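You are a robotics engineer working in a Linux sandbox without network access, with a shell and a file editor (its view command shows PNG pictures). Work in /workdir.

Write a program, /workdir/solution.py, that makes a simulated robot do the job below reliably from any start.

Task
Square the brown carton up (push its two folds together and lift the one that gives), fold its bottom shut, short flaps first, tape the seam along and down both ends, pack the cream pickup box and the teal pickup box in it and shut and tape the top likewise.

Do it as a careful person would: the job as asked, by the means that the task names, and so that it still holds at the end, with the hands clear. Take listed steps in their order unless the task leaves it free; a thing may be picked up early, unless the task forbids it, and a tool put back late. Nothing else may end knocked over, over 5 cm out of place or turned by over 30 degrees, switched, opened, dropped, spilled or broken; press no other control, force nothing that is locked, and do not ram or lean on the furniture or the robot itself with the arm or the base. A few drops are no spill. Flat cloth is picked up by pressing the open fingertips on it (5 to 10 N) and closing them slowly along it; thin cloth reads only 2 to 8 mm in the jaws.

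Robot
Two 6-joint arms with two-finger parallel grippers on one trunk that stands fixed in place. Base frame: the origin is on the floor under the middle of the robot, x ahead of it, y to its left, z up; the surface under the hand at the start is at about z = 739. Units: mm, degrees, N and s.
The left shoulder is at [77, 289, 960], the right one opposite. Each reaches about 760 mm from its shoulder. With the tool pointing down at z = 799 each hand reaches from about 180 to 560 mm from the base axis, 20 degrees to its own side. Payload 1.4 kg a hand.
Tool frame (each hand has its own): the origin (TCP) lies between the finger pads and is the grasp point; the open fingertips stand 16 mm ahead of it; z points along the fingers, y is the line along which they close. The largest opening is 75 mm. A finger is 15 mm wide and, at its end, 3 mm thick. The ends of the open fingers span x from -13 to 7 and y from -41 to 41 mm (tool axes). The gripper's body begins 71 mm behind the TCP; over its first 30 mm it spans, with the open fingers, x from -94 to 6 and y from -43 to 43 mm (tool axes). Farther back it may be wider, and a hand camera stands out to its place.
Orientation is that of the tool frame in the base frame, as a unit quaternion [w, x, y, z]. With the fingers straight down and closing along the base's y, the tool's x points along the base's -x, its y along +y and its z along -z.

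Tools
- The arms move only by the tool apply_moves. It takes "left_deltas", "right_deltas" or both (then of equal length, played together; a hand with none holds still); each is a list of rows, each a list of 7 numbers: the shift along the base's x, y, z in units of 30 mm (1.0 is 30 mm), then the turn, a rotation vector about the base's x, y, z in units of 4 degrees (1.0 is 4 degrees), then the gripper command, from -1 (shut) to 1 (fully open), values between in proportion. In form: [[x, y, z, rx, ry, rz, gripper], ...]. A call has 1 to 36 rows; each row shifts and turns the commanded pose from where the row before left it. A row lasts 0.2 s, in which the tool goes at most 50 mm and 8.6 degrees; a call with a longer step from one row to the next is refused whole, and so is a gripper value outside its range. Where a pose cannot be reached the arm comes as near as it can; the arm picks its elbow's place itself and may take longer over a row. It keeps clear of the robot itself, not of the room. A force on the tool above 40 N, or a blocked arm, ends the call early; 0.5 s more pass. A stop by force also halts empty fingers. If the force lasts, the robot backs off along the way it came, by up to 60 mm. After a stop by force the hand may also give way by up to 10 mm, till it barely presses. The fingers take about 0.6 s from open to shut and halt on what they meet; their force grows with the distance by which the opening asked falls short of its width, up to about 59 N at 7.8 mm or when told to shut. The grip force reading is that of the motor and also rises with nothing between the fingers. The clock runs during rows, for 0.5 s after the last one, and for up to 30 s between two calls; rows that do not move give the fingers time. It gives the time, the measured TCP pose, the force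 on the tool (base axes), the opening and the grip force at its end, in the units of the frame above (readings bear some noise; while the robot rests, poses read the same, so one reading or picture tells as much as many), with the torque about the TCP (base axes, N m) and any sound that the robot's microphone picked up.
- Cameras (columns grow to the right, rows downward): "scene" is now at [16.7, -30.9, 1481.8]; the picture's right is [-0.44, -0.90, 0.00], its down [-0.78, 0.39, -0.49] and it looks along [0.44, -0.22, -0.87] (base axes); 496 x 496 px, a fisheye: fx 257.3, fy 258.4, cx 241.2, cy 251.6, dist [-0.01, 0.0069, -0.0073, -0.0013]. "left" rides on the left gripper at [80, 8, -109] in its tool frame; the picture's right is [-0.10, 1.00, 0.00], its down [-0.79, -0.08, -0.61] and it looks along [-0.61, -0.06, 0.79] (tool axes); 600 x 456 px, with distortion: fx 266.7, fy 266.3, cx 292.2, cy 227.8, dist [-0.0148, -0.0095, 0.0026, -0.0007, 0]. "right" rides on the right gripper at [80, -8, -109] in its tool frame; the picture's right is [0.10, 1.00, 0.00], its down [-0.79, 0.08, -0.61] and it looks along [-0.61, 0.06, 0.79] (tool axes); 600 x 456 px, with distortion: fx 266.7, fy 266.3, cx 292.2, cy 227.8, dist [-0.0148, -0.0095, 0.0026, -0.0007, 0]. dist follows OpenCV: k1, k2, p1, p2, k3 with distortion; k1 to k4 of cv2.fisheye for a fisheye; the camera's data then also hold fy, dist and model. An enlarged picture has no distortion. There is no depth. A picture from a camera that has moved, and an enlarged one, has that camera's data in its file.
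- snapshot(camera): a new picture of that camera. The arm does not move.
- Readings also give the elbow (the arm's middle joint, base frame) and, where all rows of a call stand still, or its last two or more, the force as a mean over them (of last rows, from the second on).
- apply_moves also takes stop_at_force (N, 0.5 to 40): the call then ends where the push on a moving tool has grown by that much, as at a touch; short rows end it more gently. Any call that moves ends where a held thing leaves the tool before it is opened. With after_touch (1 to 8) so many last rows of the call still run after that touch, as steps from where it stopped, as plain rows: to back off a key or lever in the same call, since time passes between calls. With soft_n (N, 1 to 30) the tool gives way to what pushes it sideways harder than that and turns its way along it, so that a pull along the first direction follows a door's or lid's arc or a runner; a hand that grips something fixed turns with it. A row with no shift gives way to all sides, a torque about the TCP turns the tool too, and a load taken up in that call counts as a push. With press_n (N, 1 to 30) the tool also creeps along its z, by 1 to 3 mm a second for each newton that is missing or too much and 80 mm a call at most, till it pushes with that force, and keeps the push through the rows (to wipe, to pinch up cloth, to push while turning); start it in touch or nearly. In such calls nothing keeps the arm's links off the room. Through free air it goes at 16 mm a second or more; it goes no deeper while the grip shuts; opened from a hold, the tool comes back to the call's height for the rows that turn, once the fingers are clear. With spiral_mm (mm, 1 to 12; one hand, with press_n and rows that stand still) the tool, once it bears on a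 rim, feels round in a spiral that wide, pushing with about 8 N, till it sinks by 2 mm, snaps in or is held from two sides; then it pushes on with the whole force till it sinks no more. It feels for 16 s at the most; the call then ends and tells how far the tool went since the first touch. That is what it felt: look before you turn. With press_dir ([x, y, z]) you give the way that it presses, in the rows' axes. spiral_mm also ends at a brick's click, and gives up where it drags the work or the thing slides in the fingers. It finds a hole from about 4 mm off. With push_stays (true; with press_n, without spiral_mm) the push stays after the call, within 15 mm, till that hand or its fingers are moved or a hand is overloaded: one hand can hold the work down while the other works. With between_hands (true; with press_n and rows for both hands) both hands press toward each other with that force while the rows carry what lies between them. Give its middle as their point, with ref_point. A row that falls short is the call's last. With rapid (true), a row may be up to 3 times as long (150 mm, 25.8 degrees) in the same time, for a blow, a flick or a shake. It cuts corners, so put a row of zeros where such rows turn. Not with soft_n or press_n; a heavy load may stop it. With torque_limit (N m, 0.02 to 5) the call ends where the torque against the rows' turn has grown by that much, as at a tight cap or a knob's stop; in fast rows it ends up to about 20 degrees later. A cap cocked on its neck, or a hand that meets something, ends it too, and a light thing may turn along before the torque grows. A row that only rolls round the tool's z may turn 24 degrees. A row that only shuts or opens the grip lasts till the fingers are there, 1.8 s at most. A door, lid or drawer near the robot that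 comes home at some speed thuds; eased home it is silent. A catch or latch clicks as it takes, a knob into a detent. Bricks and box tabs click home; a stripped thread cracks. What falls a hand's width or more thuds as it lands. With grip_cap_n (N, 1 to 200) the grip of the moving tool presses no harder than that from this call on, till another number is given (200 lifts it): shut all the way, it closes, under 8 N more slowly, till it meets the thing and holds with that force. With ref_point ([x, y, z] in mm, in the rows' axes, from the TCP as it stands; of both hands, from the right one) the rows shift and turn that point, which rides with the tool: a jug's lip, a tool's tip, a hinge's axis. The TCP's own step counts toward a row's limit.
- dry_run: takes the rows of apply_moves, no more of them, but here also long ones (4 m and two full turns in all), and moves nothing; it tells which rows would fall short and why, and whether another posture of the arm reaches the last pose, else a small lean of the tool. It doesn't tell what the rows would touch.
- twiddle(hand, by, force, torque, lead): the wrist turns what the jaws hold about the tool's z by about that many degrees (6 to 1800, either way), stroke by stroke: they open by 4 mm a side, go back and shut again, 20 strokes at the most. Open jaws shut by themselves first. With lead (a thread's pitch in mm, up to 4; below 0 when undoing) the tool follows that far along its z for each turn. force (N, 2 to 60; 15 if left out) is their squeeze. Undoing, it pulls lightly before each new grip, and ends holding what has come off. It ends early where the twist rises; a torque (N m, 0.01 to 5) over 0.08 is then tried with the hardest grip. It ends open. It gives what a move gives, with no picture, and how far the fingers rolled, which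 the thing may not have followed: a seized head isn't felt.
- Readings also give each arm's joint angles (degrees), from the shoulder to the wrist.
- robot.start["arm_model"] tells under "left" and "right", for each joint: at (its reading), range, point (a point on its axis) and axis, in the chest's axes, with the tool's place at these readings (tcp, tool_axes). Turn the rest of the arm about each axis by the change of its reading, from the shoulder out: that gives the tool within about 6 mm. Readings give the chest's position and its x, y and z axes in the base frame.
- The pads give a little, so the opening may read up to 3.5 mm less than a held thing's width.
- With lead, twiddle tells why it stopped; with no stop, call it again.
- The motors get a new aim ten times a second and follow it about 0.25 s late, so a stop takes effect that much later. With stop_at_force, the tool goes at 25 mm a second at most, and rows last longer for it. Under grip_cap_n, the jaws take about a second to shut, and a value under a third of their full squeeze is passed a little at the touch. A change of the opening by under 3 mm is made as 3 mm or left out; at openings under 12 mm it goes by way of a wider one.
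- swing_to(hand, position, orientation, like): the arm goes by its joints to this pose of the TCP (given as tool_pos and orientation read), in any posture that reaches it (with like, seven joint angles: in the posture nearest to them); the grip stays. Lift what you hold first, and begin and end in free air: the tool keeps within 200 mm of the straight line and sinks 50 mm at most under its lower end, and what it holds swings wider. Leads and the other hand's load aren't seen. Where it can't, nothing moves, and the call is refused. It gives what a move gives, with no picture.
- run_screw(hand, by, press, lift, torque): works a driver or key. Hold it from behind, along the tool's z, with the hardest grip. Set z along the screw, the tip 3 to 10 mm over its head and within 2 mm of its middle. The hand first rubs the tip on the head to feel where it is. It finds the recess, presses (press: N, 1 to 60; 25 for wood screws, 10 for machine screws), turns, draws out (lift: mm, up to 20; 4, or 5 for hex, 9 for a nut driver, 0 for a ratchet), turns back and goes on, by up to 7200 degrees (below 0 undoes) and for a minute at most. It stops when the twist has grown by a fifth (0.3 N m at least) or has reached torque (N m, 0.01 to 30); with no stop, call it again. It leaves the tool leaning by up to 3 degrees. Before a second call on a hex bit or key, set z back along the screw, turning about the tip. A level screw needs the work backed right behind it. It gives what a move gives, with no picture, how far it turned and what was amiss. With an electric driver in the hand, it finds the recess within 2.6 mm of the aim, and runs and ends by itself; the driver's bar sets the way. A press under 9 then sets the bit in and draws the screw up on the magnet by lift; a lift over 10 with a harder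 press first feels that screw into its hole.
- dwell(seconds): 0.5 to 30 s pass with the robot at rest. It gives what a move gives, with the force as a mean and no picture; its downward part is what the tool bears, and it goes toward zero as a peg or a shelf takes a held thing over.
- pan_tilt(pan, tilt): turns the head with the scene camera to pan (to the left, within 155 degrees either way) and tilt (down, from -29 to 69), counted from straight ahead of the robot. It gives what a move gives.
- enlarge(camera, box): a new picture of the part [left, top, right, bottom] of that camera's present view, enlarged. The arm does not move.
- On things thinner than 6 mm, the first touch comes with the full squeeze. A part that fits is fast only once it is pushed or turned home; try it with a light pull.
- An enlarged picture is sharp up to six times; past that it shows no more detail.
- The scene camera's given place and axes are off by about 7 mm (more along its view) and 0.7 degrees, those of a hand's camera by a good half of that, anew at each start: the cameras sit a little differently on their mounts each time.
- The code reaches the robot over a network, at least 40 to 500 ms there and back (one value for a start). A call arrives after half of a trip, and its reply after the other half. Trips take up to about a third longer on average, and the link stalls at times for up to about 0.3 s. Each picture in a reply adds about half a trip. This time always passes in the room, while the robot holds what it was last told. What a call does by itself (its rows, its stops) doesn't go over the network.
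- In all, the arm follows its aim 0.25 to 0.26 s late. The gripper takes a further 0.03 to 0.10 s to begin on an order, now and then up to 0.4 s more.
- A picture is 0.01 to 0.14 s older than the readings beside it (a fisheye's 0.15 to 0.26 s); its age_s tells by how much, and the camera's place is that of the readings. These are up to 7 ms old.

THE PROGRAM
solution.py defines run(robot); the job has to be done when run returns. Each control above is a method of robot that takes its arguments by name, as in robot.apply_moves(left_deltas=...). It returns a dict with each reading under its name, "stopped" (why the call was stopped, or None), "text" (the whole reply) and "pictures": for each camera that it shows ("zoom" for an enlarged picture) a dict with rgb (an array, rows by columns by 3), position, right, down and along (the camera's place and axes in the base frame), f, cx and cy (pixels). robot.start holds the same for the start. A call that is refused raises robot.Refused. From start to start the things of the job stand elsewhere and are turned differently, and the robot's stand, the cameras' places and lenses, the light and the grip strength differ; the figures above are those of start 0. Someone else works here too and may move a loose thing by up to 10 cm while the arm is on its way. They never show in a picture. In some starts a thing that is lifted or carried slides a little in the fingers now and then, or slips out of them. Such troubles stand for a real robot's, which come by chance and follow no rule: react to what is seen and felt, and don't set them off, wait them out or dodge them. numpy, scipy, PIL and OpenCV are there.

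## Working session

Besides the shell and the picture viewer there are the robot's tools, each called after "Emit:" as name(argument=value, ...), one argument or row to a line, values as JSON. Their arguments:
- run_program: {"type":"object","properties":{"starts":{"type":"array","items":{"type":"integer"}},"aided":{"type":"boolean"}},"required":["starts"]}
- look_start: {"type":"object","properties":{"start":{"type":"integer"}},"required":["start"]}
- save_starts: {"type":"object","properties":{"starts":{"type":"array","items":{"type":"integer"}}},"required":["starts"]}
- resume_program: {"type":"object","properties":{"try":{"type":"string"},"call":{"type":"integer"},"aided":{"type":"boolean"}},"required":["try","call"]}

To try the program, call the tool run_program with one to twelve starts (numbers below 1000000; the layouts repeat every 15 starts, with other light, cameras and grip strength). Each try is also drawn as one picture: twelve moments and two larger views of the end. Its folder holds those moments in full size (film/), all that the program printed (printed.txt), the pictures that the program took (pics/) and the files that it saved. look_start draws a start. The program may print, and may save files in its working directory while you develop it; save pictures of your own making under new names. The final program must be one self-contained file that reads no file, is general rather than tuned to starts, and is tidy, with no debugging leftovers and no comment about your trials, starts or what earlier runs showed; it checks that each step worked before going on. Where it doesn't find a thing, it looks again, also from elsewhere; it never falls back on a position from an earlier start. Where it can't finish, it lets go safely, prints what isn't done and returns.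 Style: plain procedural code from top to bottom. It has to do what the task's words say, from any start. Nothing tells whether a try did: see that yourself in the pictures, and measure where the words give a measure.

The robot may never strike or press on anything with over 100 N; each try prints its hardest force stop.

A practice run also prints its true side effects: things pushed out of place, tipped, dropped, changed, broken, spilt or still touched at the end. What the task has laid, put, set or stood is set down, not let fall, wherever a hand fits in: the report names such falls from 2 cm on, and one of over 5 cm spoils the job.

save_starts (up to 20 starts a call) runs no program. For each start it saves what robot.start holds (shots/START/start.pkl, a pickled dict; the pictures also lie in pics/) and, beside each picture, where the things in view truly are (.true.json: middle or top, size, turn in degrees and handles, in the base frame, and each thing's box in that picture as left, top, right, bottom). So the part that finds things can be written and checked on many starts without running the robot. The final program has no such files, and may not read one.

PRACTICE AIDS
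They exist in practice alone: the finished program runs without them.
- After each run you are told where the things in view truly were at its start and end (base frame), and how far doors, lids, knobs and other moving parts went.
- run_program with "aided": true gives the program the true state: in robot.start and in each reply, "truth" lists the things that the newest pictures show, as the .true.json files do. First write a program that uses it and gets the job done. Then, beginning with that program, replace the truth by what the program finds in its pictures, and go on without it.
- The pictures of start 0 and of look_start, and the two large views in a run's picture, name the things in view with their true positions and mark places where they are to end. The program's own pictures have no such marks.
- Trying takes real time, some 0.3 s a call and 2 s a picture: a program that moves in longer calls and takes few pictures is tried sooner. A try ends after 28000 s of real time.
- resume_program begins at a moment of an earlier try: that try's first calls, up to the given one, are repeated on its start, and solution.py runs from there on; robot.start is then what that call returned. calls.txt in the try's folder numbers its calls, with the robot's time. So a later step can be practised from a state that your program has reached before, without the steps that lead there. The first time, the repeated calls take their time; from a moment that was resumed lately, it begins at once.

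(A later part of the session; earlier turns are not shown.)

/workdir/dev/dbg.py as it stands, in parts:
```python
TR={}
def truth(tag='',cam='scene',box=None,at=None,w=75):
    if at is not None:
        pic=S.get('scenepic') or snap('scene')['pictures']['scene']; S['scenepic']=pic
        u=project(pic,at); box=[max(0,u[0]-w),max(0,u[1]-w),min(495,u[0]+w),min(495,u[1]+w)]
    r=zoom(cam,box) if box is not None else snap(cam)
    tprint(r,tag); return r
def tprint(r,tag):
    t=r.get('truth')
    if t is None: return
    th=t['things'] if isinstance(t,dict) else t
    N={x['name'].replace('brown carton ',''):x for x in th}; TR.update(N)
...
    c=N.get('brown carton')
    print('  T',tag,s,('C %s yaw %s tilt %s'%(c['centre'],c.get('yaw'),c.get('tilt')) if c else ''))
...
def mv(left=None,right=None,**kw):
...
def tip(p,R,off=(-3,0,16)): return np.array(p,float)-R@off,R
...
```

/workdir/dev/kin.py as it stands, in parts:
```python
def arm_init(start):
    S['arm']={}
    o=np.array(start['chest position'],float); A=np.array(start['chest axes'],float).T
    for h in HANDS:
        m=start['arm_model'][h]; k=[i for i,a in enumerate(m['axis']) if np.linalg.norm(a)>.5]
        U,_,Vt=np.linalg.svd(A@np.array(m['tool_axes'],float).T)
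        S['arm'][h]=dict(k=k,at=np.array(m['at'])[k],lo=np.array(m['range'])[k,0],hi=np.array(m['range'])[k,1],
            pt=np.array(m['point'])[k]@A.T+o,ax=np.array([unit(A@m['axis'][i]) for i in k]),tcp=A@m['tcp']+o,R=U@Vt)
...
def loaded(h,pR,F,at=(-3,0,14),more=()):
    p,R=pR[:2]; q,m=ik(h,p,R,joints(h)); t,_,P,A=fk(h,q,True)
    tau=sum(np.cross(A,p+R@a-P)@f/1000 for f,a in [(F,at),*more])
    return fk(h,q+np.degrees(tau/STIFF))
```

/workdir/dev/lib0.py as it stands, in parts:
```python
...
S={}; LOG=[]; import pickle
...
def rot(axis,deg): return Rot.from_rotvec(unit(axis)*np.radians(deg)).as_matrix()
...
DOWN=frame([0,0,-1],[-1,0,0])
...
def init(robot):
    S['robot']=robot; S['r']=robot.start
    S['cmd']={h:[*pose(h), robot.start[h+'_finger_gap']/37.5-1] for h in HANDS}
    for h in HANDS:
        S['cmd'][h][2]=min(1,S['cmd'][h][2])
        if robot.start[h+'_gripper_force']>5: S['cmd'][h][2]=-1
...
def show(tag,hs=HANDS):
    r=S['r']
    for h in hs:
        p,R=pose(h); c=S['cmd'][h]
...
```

```bash
cd /workdir; ls dev runs; cat dev/lib0.py dev/kin.py
```

```text
dev:
cam.py
dbg.py
e1.py
e2.py
gun.py
kin.py
last.sh
lib0.py
mk.sh
mont.py
off.py
scan.py
scan2.py

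runs:
002_start2
003_start2
004_start13
005_start7
006_start7
007_start5
008_start7
009_start7
010_start7
011_start7
012_start13
013_start7
014_start7
import numpy as np, cv2
from scipy.spatial.transform import Rotation as Rot
np.set_printoptions(precision=1, suppress=True, linewidth=200)
HANDS=('left','right')
S={}; LOG=[]; import pickle
def unit(v):
    v=np.asarray(v,float); return v/np.linalg.norm(v)
def q2R(q): return Rot.from_quat([q[1],q[2],q[3],q[0]]).as_matrix()
def R2q(R):
    q=Rot.from_matrix(R).as_quat(); return [float(q[3]),float(q[0]),float(q[1]),float(q[2])]
def rot(axis,deg): return Rot.from_rotvec(unit(axis)*np.radians(deg)).as_matrix()
def rv(R): return np.degrees(Rot.from_matrix(R).as_rotvec())
def frv(v): return Rot.from_rotvec(np.radians(v)).as_matrix()
def frame(z,x):
    z=unit(z); x=np.asarray(x,float); x=unit(x-z*(x@z)); return np.column_stack([x,np.cross(z,x),z])
DOWN=frame([0,0,-1],[-1,0,0])
X,Y,Z=np.eye(3)
def init(robot):
    S['robot']=robot; S['r']=robot.start
    S['cmd']={h:[*pose(h), robot.start[h+'_finger_gap']/37.5-1] for h in HANDS}
    for h in HANDS:
        S['cmd'][h][2]=min(1,S['cmd'][h][2])
        if robot.start[h+'_gripper_force']>5: S['cmd'][h][2]=-1
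def pose(h,r=None):
    r=r or S['r']; return np.array(r[h+'_tool_pos'],float), q2R(r[h+'_orientation'])
def show(tag,hs=HANDS):
    r=S['r']
    for h in hs:
        p,R=pose(h); c=S['cmd'][h]
        print(tag,h[0],'t%.0f'%r['time'],'p',p,'err',p-c[0],'rerr',rv(R@c[1].T),'F',np.array(r[h+'_force']),'gap',r[h+'_finger_gap'],r[h+'_gripper_force'],'q',np.delete(np.round(r[h+'_joint angles']),2).astype(int))
def go(left=None,right=None,v=150,w=35,n=None,hold=0,**kw):
    T={h:t for h,t in (('left',left),('right',right)) if t is not None}
    N=1; D={}
    for h,t in T.items():
        c=S['cmd'][h]; t=list(t)+[None]*(3-len(t))
        p=c[0] if t[0] is None else np.array(t[0],float); R=c[1] if t[1] is None else t[1]; g=c[2] if t[2] is None else t[2]
        D[h]=(p-c[0],rv(R@c[1].T),g)
        N=max(N,int(np.ceil(np.linalg.norm(D[h][0])/(v*.2))),int(np.ceil(np.linalg.norm(D[h][1])/(w*.2))))
    N=max(N,n or 1)
    rows={h:[[*(d[0]/N/30),*(d[1]/N/4),d[2]]]*N+[[0,0,0,0,0,0,d[2]]]*hold for h,d in D.items()}
    return play(rows,**kw)
def play(rows,**kw):
    N=len(next(iter(rows.values())))
    for i in range(0,N,36):
        a={h+'_deltas':[[float(x) for x in r] for r in rows[h][i:i+36]] for h in rows}
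        r=S['robot'].apply_moves(**a,**kw); S['r']=r
        for h in rows:
            c=S['cmd'][h]
            for row in rows[h][i:i+36]:
                c[0]=c[0]+np.array(row[:3])*30; c[1]=frv(np.array(row[3:6])*4)@c[1]; c[2]=row[6]
            if r['stopped']: c[0],c[1]=pose(h)
        LOG.append(({h:[np.array(x) for x in S['cmd'][h]] for h in HANDS},{k:v for k,v in r.items() if k not in('pictures','truth')}))
        pickle.dump(LOG,open('log.pkl','wb'))
        if r['stopped']:
            if 'as much as was asked' not in r['stopped']: print('STOP',r['stopped'][:200])
            break
    return r
def snap(c): return S['robot'].snapshot(camera=c)
def zoom(c,box): return S['robot'].enlarge(camera=c,box=[int(b) for b in box])
def arm_init(start):
    S['arm']={}
    o=np.array(start['chest position'],float); A=np.array(start['chest axes'],float).T
    for h in HANDS:
        m=start['arm_model'][h]; k=[i for i,a in enumerate(m['axis']) if np.linalg.norm(a)>.5]
        U,_,Vt=np.linalg.svd(A@np.array(m['tool_axes'],float).T)
        S['arm'][h]=dict(k=k,at=np.array(m['at'])[k],lo=np.array(m['range'])[k,0],hi=np.array(m['range'])[k,1],
            pt=np.array(m['point'])[k]@A.T+o,ax=np.array([unit(A@m['axis'][i]) for i in k]),tcp=A@m['tcp']+o,R=U@Vt)
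def rodr(a,t):
    K=np.array([[0,-a[2],a[1]],[a[2],0,-a[0]],[-a[1],a[0],0]])
    return np.eye(3)+np.sin(t)*K+(1-np.cos(t))*(K@K)
def fk(h,q,full=False):
    m=S['arm'][h]; R=np.eye(3); t=np.zeros(3); P=[];A=[]
    for a,p,d in zip(m['ax'],m['pt'],np.radians(q-m['at'])):
        P.append(R@p+t); A.append(R@a); Q=rodr(a,d); t=t+R@(p-Q@p); R=R@Q
    if full: return R@m['tcp']+t,R@m['R'],np.array(P),np.array(A)
    return R@m['tcp']+t,R@m['R']
def joints(h,r=None):
    return np.array((r or S['r'])[h+'_joint angles'],float)[S['arm'][h]['k']]
def ik(h,p,R,q0=None,it=60):
    m=S['arm'][h]; q=np.array([15,35,70,50,90,0.]) if q0 is None else np.array(q0,float)
    for i in range(it):
        t,Rt,P,A=fk(h,q,True)
        e=np.r_[p-t,200*Rot.from_matrix(R@Rt.T).as_rotvec()]
        n=np.linalg.norm(e)
        if n<.2: break
        J=np.vstack([np.cross(A,t-P).T,200*A.T])
        d=np.degrees(np.linalg.solve(J.T@J+(20+n)*np.eye(6),J.T@e))
        q=q+d*min(1,25/np.abs(d).max())
        q[5]=(q[5]+180)%360-180
        q[2]=max(q[2],14.5)
    return q,min(np.min(q-m['lo']),np.min(m['hi']-q),q[2]-16)-(n if n>1 else 0)
STIFF=np.array([80,80,80,10,10,10.])
def loaded(h,pR,F,at=(-3,0,14),more=()):
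    p,R=pR[:2]; q,m=ik(h,p,R,joints(h)); t,_,P,A=fk(h,q,True)
    tau=sum(np.cross(A,p+R@a-P)@f/1000 for f,a in [(F,at),*more])
    return fk(h,q+np.degrees(tau/STIFF))
```

```bash
cd /workdir; cat dev/cam.py dev/dbg.py dev/gun.py dev/e1.py dev/e2.py dev/mk.sh dev/off.py dev/scan.py dev/mont.py
```

```text
def project(pic,P):
    P=np.asarray(P,float); d=P-pic['position']
    x,y,z=d@pic['right'],d@pic['down'],d@pic['along']
    if pic.get('model')=='fisheye':
        r=np.hypot(x,y)+1e-9; t=np.arctan2(r,z); k=pic['dist']
        s=t*(1+k[0]*t**2+k[1]*t**4+k[2]*t**6+k[3]*t**8)/r; a,b=x*s,y*s
    else:
        z=np.maximum(z,1e-3); a,b=x/z,y/z
        if pic.get('model')=='radial':
            k1,k2,p1,p2,k3=pic['dist']; r2=np.minimum(a*a+b*b,3); s=1+k1*r2+k2*r2**2+k3*r2**3
            a,b=a*s+2*p1*a*b+p2*(r2+2*a*a),b*s+p1*(r2+2*b*b)+2*p2*a*b
    return np.stack([a*pic['f']+pic['cx'],b*pic.get('fy',pic['f'])+pic['cy']],-1)
def topview(pic,z,x0,x1,y0,y1,res):
    xs=np.arange(x1,x0,-res); ys=np.arange(y1,y0,-res)
    G=np.stack([*np.meshgrid(xs,ys,indexing='ij'),np.full((len(xs),len(ys)),z)],-1)
    uv=project(pic,G).astype(np.float32)
    return cv2.remap(np.ascontiguousarray(pic['rgb']),uv[...,0],uv[...,1],cv2.INTER_LINEAR)
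TR={}
def truth(tag='',cam='scene',box=None,at=None,w=75):
    if at is not None:
        pic=S.get('scenepic') or snap('scene')['pictures']['scene']; S['scenepic']=pic
        u=project(pic,at); box=[max(0,u[0]-w),max(0,u[1]-w),min(495,u[0]+w),min(495,u[1]+w)]
    r=zoom(cam,box) if box is not None else snap(cam)
    tprint(r,tag); return r
def tprint(r,tag):
    t=r.get('truth')
    if t is None: return
    th=t['things'] if isinstance(t,dict) else t
    N={x['name'].replace('brown carton ',''):x for x in th}; TR.update(N)
    s=' '.join('%s=%.1f'%(''.join(w[0] for w in k.split()),v['now']) for k,v in sorted(N.items()) if 'now' in v and abs(v['now'])>.25)
    c=N.get('brown carton')
    print('  T',tag,s,('C %s yaw %s tilt %s'%(c['centre'],c.get('yaw'),c.get('tilt')) if c else ''))
def reach(h,p,R,q=None):
    q,m=ik(h,np.array(p,float),R,q)
    if m<2: print('!!! reach',h,np.array(p),q,m)
    return q
def mv(left=None,right=None,**kw):
    for h,t in (('left',left),('right',right)):
        if t is not None:
            t=list(t)+[None]*(3-len(t)); c=S['cmd'][h]; q=joints(h)
            p=c[0] if t[0] is None else np.array(t[0],float); R=c[1] if t[1] is None else t[1]
            for s in (.5,1): q=reach(h,c[0]+s*(p-c[0]),frv(s*rv(R@c[1].T))@c[1],q)
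    r=go(left,right,**kw)
    for l in r['text'].split('\n'):
        if 'short' in l or 'sound' in l or 'heard' in l: print('  !!',l)
    return r
def tip(p,R,off=(-3,0,16)): return np.array(p,float)-R@off,R
def tp(h): p,R=pose(h); return p+R@[-3,0,16]
def lookat(h,cam,target,roll=0):
    cam=np.array(cam,float); d=unit(np.array(target)-cam); C=rot(d,roll)@frame(d,-Z)
    R=C@rot(Y,37.6+15)
    return cam-R@[80,8 if h=='left' else -8,-109],R
def zat(h,P,w=50):
    p,R=pose(h); sg=1 if h=='left' else -1
    pic=dict(position=p+R@[80,8*sg,-109],right=R@[-.1*sg,1,0],down=R@[-.79,-.08*sg,-.61],along=R@[-.61,-.06*sg,.79],f=266.7,cx=292,cy=228)
    u=np.clip(project(pic,P),[w,w*.76],[599-w,455-w*.76]); return zoom(h,[u[0]-w,u[1]-w*.76,u[0]+w,u[1]+w*.76])
BETA=15
RT=frame([np.sin(np.radians(BETA)),0,-np.cos(np.radians(BETA))],[1,0,0])   # tool in gun frame
PT=np.array([48,0,-8.]); ROLLER=np.array([233,-33,0.]); COM=np.array([100,15,-3.])
def gunload(p,R,F=(0,0,0)): return loaded('left',(p,R),np.array(F,float),RT.T@(ROLLER-PT),[(Z*5.1,RT.T@(COM-PT))])
def gunpose(roller,s,lean,F=(0,0,0)):
    s=unit(s); v=np.cross(Z,s); G=rot(v,lean)@np.column_stack([-Z,-s,v])
    return gunload(np.array(roller,float)+G@(PT-ROLLER),G@RT,F)
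def gprint(tag):
    g=TR.get('red tape gun'); p,R=pose('left'); G=R@RT.T
    print(tag,'tilt',g['tilt'],'h',G.T@(g['handles'][0]-p)+PT,'c',G.T@(g['centre']-p)+PT,'F',S['r']['left_force'],S['r']['left_finger_gap'],'roller',p+G@(ROLLER-PT))
def tp(h): p,R=pose(h); return p+R@[-3,0,16]
def run(robot):
    init(robot); arm_init(robot.start); tprint(robot.start,'s')
    robot.pan_tilt(pan=5,tilt=62)
    mv(left=([300,330,950],DOWN,-1),right=([300,-330,950],DOWN,-1))
    zt=TR['cream pickup box']['foot_top_z'][0]
    tl,tr,zl,zr=42,5,-3,1
    yaw=TR['inside']['yaw']; e=rot(Z,yaw)@X; a=np.cross(Z,e)
    c=(np.array(TR['inside']['top'])+e*70+a*40); c[2]=zt
    Rl=rot(a,-tl)@rot(Z,yaw+90)@DOWN; Rr=rot(a,tr)@rot(Z,yaw+90)@DOWN
    L=c-e*170+Z*zl; Rp=c+e*170+Z*zr
    mv(left=tip(L-e*15+Z*30,Rl),right=tip(Rp+e*15+Z*30,Rr))
    mv(left=tip(L-e*15-Z*3,Rl),right=tip(Rp+e*15-Z*3,Rr),v=40)
    mv(left=loaded('left',tip(L-e*3,Rl),e*4-Z*4),right=loaded('right',tip(Rp+e*3,Rr),-e*4),v=30)
    for F,ur in [(20,0),(20,30)]:
        mv(left=loaded('left',tip(L-e*3,Rl),e*F-Z*8),right=loaded('right',tip(Rp+e*3+Z*ur,Rr),-e*F),v=30,hold=1)
    truth('',at=c,w=90)
    piv=Rp-e*140
    def arc(th,F,r): return loaded('right',tip(piv+rot(a,-th)@e*r+e*3,rot(a,min(th*.7,45))@Rr),-e*F)
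    Rl2=rot(a,-14)@Rl
    for th,F,r in ((18,12,140),(30,5,138),(45,2,125),(60,1,115),(75,1,110),(90,1,110)):
        mv(left=loaded('left',tip(L-e*3,Rl if th<40 else Rl2),e*(F+2)-Z*5),right=arc(th,F,r),v=60)
    for th in (90,100,110,120,130):
        mv(right=arc(th,1,110),v=60); truth('th%d'%th,at=c,w=90); print(S['r']['right_force'])
        mv(right=arc(th-25,0,110),v=60); mv(right=arc(th-55,0,110),v=60)
        truth('rel',at=c,w=90)
        mv(right=arc(th-25,0,110),v=60)
    mv(right=(S['cmd']['right'][0]+e*80,),left=(S['cmd']['left'][0]-e*40+Z*60,))
    truth('end',at=c,w=90)
def run(robot):
    init(robot); arm_init(robot.start); tprint(robot.start,'s')
    robot.pan_tilt(pan=5,tilt=62)
    g=TR['red tape gun']; zt=g['foot_top_z'][0]; G=rot(Z,g['yaw']); p=g['handles'][0]+G@PT; R=G@RT
    mv(left=(p+Z*120,R,.4),right=([330,-300,950],DOWN,1))
    mv(left=(p-Z*3,R),v=60)
    mv(left=(None,None,-1))
    mv(left=gunload(p+Z*200,R),v=80); truth('',cam='left'); gprint('up')
    A=np.array([340,40,zt+12+12.]); s=rot(Z,75)@X
    Rr=rot(Z,100)@rot(Y,-35)@DOWN
    mv(left=gunpose(A+Z*80+s*100,s,20),right=tip([370,-60,zt+40],Rr)); mv(left=gunpose(A+Z*30,s,20),right=loaded('right',tip([370,-60,zt+10],Rr),-Z*10))
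    def look(tag):
        r=truth('',at=A+s*60,w=50); gprint(tag); snap('right')
    look('above')
    mv(left=gunpose(A,s,20,-Z*4),v=30); look('press')
    mv(left=gunpose(A+s*70,s,20,-Z*4),v=30); look('roll')
    mv(left=gunpose(A+Z*20+s*140,s,20),v=30); look('lift')
    mv(left=gunpose(A+Z*20+s*140,s,-15),v=30); look('tilt')
    mv(left=gunpose(A+Z*40+s*140,s,-35),v=30); look('tilt')
    mv(left=gunpose(A+Z*100+s*140,s,-35),v=30); look('up')
    print([k for k in TR])
#!/bin/bash
cd /workdir/dev; cat "$@" > ../solution.py; python3 -m py_compile ../solution.py
import pickle
exec(open('/workdir/dev/lib0.py').read()); exec(open('/workdir/dev/kin.py').read())
st=pickle.load(open('/workdir/shots/2/start.pkl','rb')); arm_init(st); S['r']=st
import json,glob
def loadpic(f):
    p=json.load(open(f[:-4]+'.json'))
    p={k:(np.array(v,float) if isinstance(v,list) else v) for k,v in p.items()}
    p['rgb']=cv2.imread(f)[:,:,::-1].copy(); return p
def ray0(p,u,v): return unit(p['along']+p['right']*(u-p['cx'])/p['f']+p['down']*(v-p['cy'])/p['f'])
def onz0(p,u,v,z):
    d=ray0(p,u,v); return p['position']+d*(z-p['position'][2])/d[2]
exec(open('/workdir/dev/cam.py').read())
exec(open('/workdir/dev/off.py').read()); exec(open('/workdir/dev/e2.py').read())
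def ika(h,p,R):
    sg=1 if h=='left' else -1
    w=p+R@[-44,0,-166.3]-[60,300*sg,960]; az=np.arctan2(w[1],w[0]); M=rot(Z,-np.degrees(az))@R; z=M[:,2]
    out=[]
    q6=np.arcsin(np.clip(z[1],-1,1)); ph=np.arctan2(-z[2],z[0])
    N=(rot(Y,np.degrees(ph))@rot(Z,np.degrees(q6))).T@M; q7=np.arctan2(N[1,0],-N[2,0])
    r=np.hypot(w[0],w[1])-20-74*np.cos(ph); hz=w[2]+74*np.sin(ph); d=np.hypot(r,hz); a,b=264,252.24
    if d>a+b-1: return None,-(d-a-b+1)
    q2=np.arctan2(r,hz)-np.arccos(np.clip((a*a+d*d-b*b)/(2*a*d),-1,1)); q4=np.pi-np.arccos(np.clip((a*a+b*b-d*d)/(2*a*b),-1,1))+np.arctan2(60,245)
    q=np.degrees([-az*sg,q2,q4,ph+np.pi/2-q2-q4,np.pi/2+q6*sg,-q7*sg]); q[3]=(q[3]+180)%360-180; m=S['arm'][h]
    return q,min(np.min(q-m['lo']),np.min(m['hi']-q))
if __name__=='__main__':
  p,R=gunpose([280,-40,745.],Y,20); print(ika('left',p,R),ik('left',p,R)); p,R=np.array([420,-170,860]),rot(Z,115)@rot(Y,-15)@DOWN; print(ika('right',p,R))
  for BETA,pu in ((28,35),(10,15)):
    RT=frame([np.sin(np.radians(BETA)),0,-np.cos(np.radians(BETA))],[-1,0,0]); PT[0]=pu
    for c in ([380,-60],[380,20],[380,100],[450,20]):
        print('beta',BETA,c)
        for psi in range(-180,180,15):
            s=rot(Z,psi)@X; o=[]
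            for H in (165,95):
                C=np.array([*c,740+H])
                o.append(' '.join('%4d'%ika('left',*gunpose(C+s*u+Z*z,s,l))[1] for u,z,l in [(-115,-45,-15),(-115,-45,0),(-110,10,0),(0,12,20),(110,12,20),(110,12,55),(115,-60,55),(115,-60,20)]))
            if min(map(int,' '.join(o).split()))>-32: print('  %4d'%psi,' | '.join(o))
#!/usr/bin/env python3
import sys,glob,numpy as np,cv2
# mont.py cols width files...
cols=int(sys.argv[1]); W=int(sys.argv[2]); fs=sys.argv[3:]
ims=[]
for f in fs:
    i=cv2.imread(f); s=W/i.shape[1]; i=cv2.resize(i,None,fx=s,fy=s,interpolation=cv2.INTER_AREA if s<1 else cv2.INTER_CUBIC)
    cv2.putText(i,f.split('/')[-1][:-4],(3,14),0,0.45,(0,255,255),1); ims.append(i)
H=max(i.shape[0] for i in ims)
ims=[cv2.copyMakeBorder(i,0,H-i.shape[0],0,W-i.shape[1],0) for i in ims]
while len(ims)%cols: ims.append(np.zeros_like(ims[0]))
cv2.imwrite('/workdir/m.png',np.vstack([np.hstack(ims[k:k+cols]) for k in range(0,len(ims),cols)]))
```

View /workdir/start0/pics/000_scene.png

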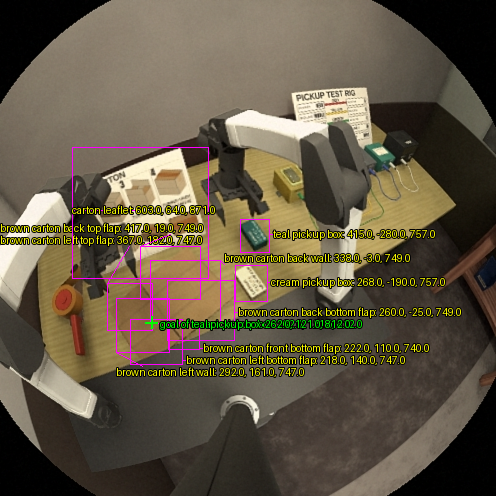

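```bash
cd /workdir; cat shots/7/pics/*scene*.true.json | python3 -c "
import json,sys
d=json.load(sys.stdin)
print(json.dumps(d)[:5000])"; ls runs/011_start7/pics runs/002_start2/pics runs/003_start2/pics runs/004_start13/pics| head -120; cat runs/011_start7/printed.txt; cat runs/011_start7/calls.txt | cut -c1-150
```

```text
{"time_s": 0.0, "things": [{"name": "cream pickup box", "centre": [253.0, -195.0, 755.0], "size": [96.0, 52.0, 34.0], "yaw": -36.0, "tilt": 0, "foot_top_z": [738.0, 772.0], "box": [242, 305, 264, 340]}, {"name": "brown carton inside", "top": [299.0, 141.0, 811.0], "size": [188.0, 128.0], "yaw": -77.0}, {"name": "teal pickup box", "centre": [374.0, -220.0, 755.0], "size": [96.0, 52.0, 34.0], "yaw": -57.0, "tilt": 0, "foot_top_z": [738.0, 772.0], "box": [228, 275, 257, 306]}, {"name": "brown carton left wall", "centre": [331.0, 179.0, 746.0], "moves": "turns", "axis": [-0.97, -0.23, 0.0], "pivot": [347.0, 111.0, 747.0], "now": 2.0, "shut_open": [90.0, 0.0], "box": [107, 323, 160, 377]}, {"name": "brown carton left bottom flap", "centre": [255.0, 162.0, 746.0], "handles": [[234.0, 134.0, 747.0]], "moves": "turns", "axis": [0.23, -0.97, 0.03], "pivot": [290.0, 170.0, 746.0], "now": 0.0, "shut_open": [90.0, 0.0], "box": [119, 344, 172, 395]}, {"name": "brown carton front bottom flap", "centre": [258.0, 132.0, 740.0], "handles": [[225.0, 157.0, 740.0]], "moves": "turns", "axis": [-0.23, 0.97, 0.0], "pivot": [293.0, 140.0, 740.0], "now": 0.0, "shut_open": [90.0, 0.0], "box": [128, 346, 190, 399]}, {"name": "brown carton left top flap", "centre": [406.0, 197.0, 746.0], "handles": [[433.0, 203.0, 746.0]], "moves": "turns", "axis": [-0.23, 0.97, -0.03], "pivot": [371.0, 189.0, 746.0], "now": 0.0, "shut_open": [90.0, 0.0], "box": [100, 308, 145, 354]}, {"name":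 "brown carton front top flap", "centre": [417.0, 168.0, 740.0], "handles": [[443.0, 175.0, 740.0]], "moves": "turns", "axis": [0.23, -0.97, 0.0], "pivot": [382.0, 160.0, 740.0], "now": 0.0, "shut_open": [90.0, 0.0]}, {"name": "brown carton back wall", "centre": [369.0, 14.0, 748.0], "moves": "turns", "axis": [-0.97, -0.23, 0.0], "pivot": [392.0, -84.0, 746.0], "now": 178.0, "shut_open": [90.0, 0.0], "box": [141, 290, 211, 352]}, {"name": "brown carton back bottom flap", "centre": [290.0, -5.0, 748.0], "handles": [[271.0, -42.0, 748.0]], "moves": "turns", "axis": [0.23, -0.97, 0.0], "pivot": [325.0, 3.0, 748.0], "now": 0.0, "shut_open": [90.0, 0.0], "box": [157, 310, 224, 369]}, {"name": "brown carton back top flap", "centre": [449.0, 32.0, 748.0], "handles": [[475.0, 38.0, 748.0]], "moves": "turns", "axis": [-0.23, 0.97, 0.0], "pivot": [414.0, 24.0, 748.0], "now": 0.0, "shut_open": [90.0, 0.0], "box": [133, 276, 193, 327]}, {"name": "carton leaflet", "centre": [648.0, -24.0, 871.0], "size": [420.0, 193.0, 265.0], "yaw": -101.0, "tilt": 0, "foot_top_z": [738.0, 1003.0], "box": [82, 180, 206, 288]}, {"name": "red tape gun", "centre": [413.0, 458.0, 767.0], "size": [307.0, 125.0, 58.0], "yaw": -29.0, "tilt": 0, "foot_top_z": [738.0, 796.0], "handles": [[323.0, 488.0, 767.0]], "box": [29, 302, 96, 408]}, {"name": "green jack plug", "centre": [481.0, -459.0, 780.0], "size": [11.0, 11.0, 52.0], "yaw": -93.0, "tilt": 90, "foot_top_z": [774.0, 785.0]}]}
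runs/002_start2/pics:
000_left.json
000_left.png
000_right.json
000_right.png
000_scene.json
000_scene.png
001_zoom.json
001_zoom.png
002_zoom.json
002_zoom.png
003_zoom.json
003_zoom.png
004_zoom.json
004_zoom.png
005_zoom.json
005_zoom.png
006_zoom.json
006_zoom.png
007_zoom.json
007_zoom.png

runs/003_start2/pics:
000_left.json
000_left.png
000_right.json
000_right.png
000_scene.json
000_scene.png
007_left.json
007_left.png
009_left.json
009_left.png
011_left.json
011_left.png
013_left.json
013_left.png
016_left.json
016_left.png
018_left.json
018_left.png
022_left.json
022_left.png

runs/004_start13/pics:
000_left.json
000_left.png
000_right.json
000_right.png
000_scene.json
000_scene.png
006_left.json
006_left.png
007_zoom.json
007_zoom.png
012_left.json
012_left.png
013_zoom.json
013_zoom.png
018_left.json
018_left.png
019_zoom.json
019_zoom.png
024_left.json
024_left.png
025_zoom.json
025_zoom.png

runs/011_start7/pics:
000_left.json
000_left.png
000_right.json
000_right.png
000_scene.json
000_scene.png
010_scene.json
010_scene.png
011_zoom.json
011_zoom.png
019_zoom.json
019_zoom.png
021_zoom.json
021_zoom.png
024_zoom.json
024_zoom.png
026_zoom.json
026_zoom.png
029_zoom.json
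029_zoom.png
031_zoom.json
031_zoom.png
034_zoom.json
034_zoom.png
  T s bw=178.0 lw=2.0 
  T  bw=170.0 lw=10.0 C [338.0, 150.0, 740.0] yaw -79.0 tilt 0
th90 r t22 p [362.1  37.1 877. ] err [1.2 0.1 7.7] rerr [ 0.7 -0.1 -0.2] F [-0.4 -1.7  1.5] gap 0.0 39.2 q [31 38 92 29 43 27]
  T th bw=122.3 lw=57.7 rw=57.7 
  T rel bw=151.4 lw=28.6 C [338.0, 151.0, 740.0] yaw -79.0 tilt 0
th105 r t27 p [351.6  71.8 869.9] err [-1.2 -0.5  5.4] rerr [0.3 0.2 0.2] F [-1.3 -1.5  0. ] gap 0.0 39.3 q [35 41 91 24 44 32]
  T th bw=151.4 lw=28.6 C [338.0, 151.0, 740.0] yaw -79.0 tilt 0
  T rel bw=151.4 lw=28.6 C [338.0, 151.0, 740.0] yaw -79.0 tilt 0
th120 r t32 p [343.  105.  854.5] err [-2.2 -0.2  4. ] rerr [0.3 0.3 0.3] F [-1.3 -0.9  0.6] gap 0.0 38.8 q [39 44 89 19 46 37]
  T th bw=151.4 lw=28.6 C [338.0, 151.0, 740.0] yaw -79.0 tilt 0
  T rel bw=151.4 lw=28.6 C [338.0, 151.0, 740.0] yaw -79.0 tilt 0
  T wait bw=151.4 lw=28.6 C [338.0, 151.0, 740.0] yaw -79.0 tilt 0
1 1.4 s pan_tilt
2 3.4 s apply_moves
3 6.1 s apply_moves
4 7.6 s apply_moves
5 9.4 s apply_moves
6 13.2 s apply_moves
7 15.0 s apply_moves
8 15.0 s snapshot
9 15.1 s enlarge
10 16.5 s apply_moves
11 17.5 s apply_moves
12 18.5 s apply_moves
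13 19.7 s apply_moves
14 21.0 s apply_moves
15 21.8 s apply_moves
16 21.9 s enlarge
17 23.9 s apply_moves
18 23.9 s enlarge
19 26.9 s apply_moves
20 27.0 s enlarge
21 29.0 s apply_moves
22 29.0 s enlarge
23 32.0 s apply_moves
24 32.1 s enlarge
25 34.1 s apply_moves
26 34.2 s enlarge
27 44.8 s dwell
28 44.8 s enlarge
```

```bash
cd /workdir; python3 dev/mont.py 3 480 runs/002_start2/pics/00[1-2]_zoom.png runs/004_start13/pics/*zoom.png
```

```text
(no output)
```

View /workdir/m.png

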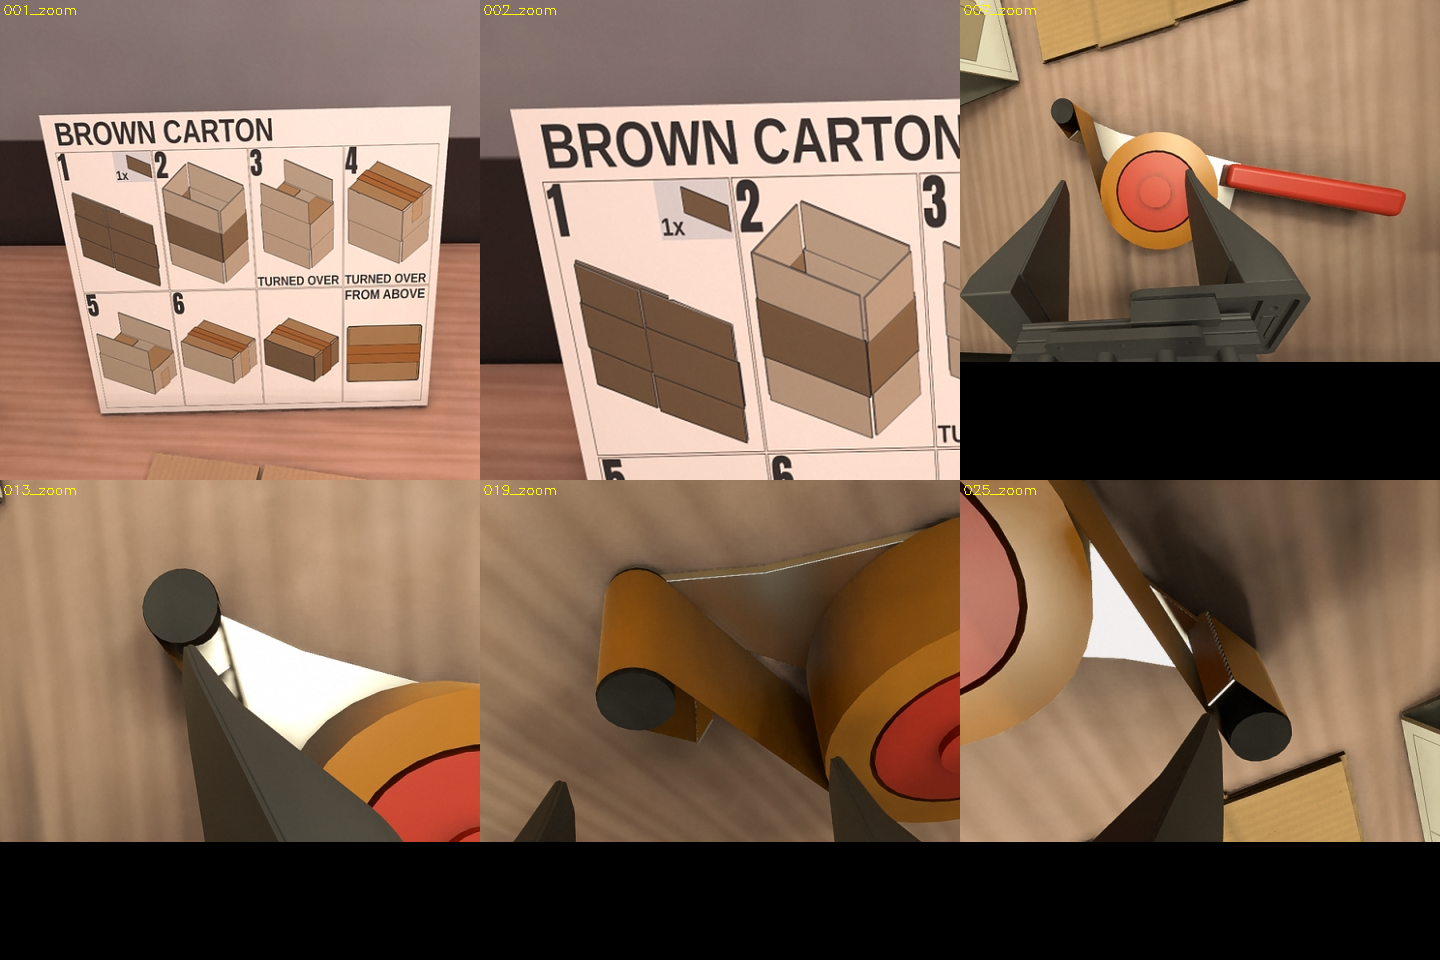

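```bash
cd /workdir/dev; cat > e3.py <<'E'
def run(robot):
    init(robot); arm_init(robot.start); tprint(robot.start,'s')
    robot.pan_tilt(pan=5,tilt=62)
    mv(left=([300,330,950],DOWN,-1),right=([300,-330,950],DOWN,-1))
    zt=TR['cream pickup box']['foot_top_z'][0]
    tl,tr,zl,zr=42,5,-3,1
    yaw=TR['inside']['yaw']; e=rot(Z,yaw)@X; a=np.cross(Z,e)
    c=(np.array(TR['inside']['top'])+e*70+a*40); c[2]=zt
    R0=rot(Z,yaw+90)@DOWN; Rl=rot(a,-tl)@R0; Rr=rot(a,tr)@R0
    L=c-e*170+Z*zl; Rp=c+e*170+Z*zr
    mv(left=tip(L-e*15+Z*30,Rl),right=tip(Rp+e*15+Z*30,Rr))
    mv(left=tip(L-e*15-Z*3,Rl),right=tip(Rp+e*15-Z*3,Rr),v=40)
    mv(left=loaded('left',tip(L-e*3,Rl),e*4-Z*4),right=loaded('right',tip(Rp+e*3,Rr),-e*4),v=30)
    for F,ur in [(20,0),(20,30)]:
        mv(left=loaded('left',tip(L-e*3,Rl),e*F-Z*8),right=loaded('right',tip(Rp+e*3+Z*ur,Rr),-e*F),v=30,hold=1)
    truth('',at=c,w=90)
    piv=Rp-e*140
    def arc(th,F,r): return loaded('right',tip(piv+rot(a,-th)@e*r+e*3-Z*min(20,th/3),rot(a,th*.4)@Rr),-e*F)
    for th,F,r in ((18,12,140),(30,6,140),(45,3,140),(62,2,140)):
        mv(left=loaded('left',tip(L-e*3,Rl),e*(F+1)-Z*5),right=arc(th,F,r),v=60)
    truth('62',at=c,w=90)
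    mv(right=arc(40,0,140),v=60); mv(right=arc(22,0,170),v=60)
    truth('rel',at=c,w=90)
    Rv=rot(a,30)@R0
    def vee(th,fe,fz,up=0,out=0):
        K=piv+Z*2.5+rot(a,-th)@e*140; t=np.radians(max(th,60))
        return loaded('right',tip(K+e*(out-21.6-21.5/np.tan(t)+3.5)+Z*(up-9),Rv),-e*fe-Z*fz)
    th0=TR['left wall']['now']
    mv(right=(*vee(th0,0,0,40,25),1/3)); mv(right=vee(th0,0,0,5,15),v=60)
    for th,fe,fz,up in ((35,1,0,5),(50,2,0,3),(65,2,1,0),(80,2,3,0),(95,2,5,0)):
        mv(right=vee(th,fe,fz,up),v=60)
    truth('95',at=c,w=90); show('',['right'])
    mv(left=(S['cmd']['left'][0]-e*100+Z*20,))
    for th in (110,120,130):
        mv(right=vee(th,1,5),v=60); truth('th%d'%th,at=c,w=90); show('',['right'])
        mv(right=vee(th-20,0,2),v=60); mv(right=vee(th-40,0,0),v=60); mv(right=vee(th-50,0,0,12,10),v=60)
        truth('rel',at=c,w=90)
        if TR['left wall']['now']>84: break
        mv(right=vee(th-35,1,2),v=60); mv(right=vee(th-15,2,5),v=60)
    mv(right=(S['cmd']['right'][0]+e*80+Z*50,),left=(S['cmd']['left'][0]+Z*100,))
    truth('end',at=c,w=90)
E
./mk.sh lib0.py kin.py cam.py dbg.py e3.py
```

```text
(no output)
```

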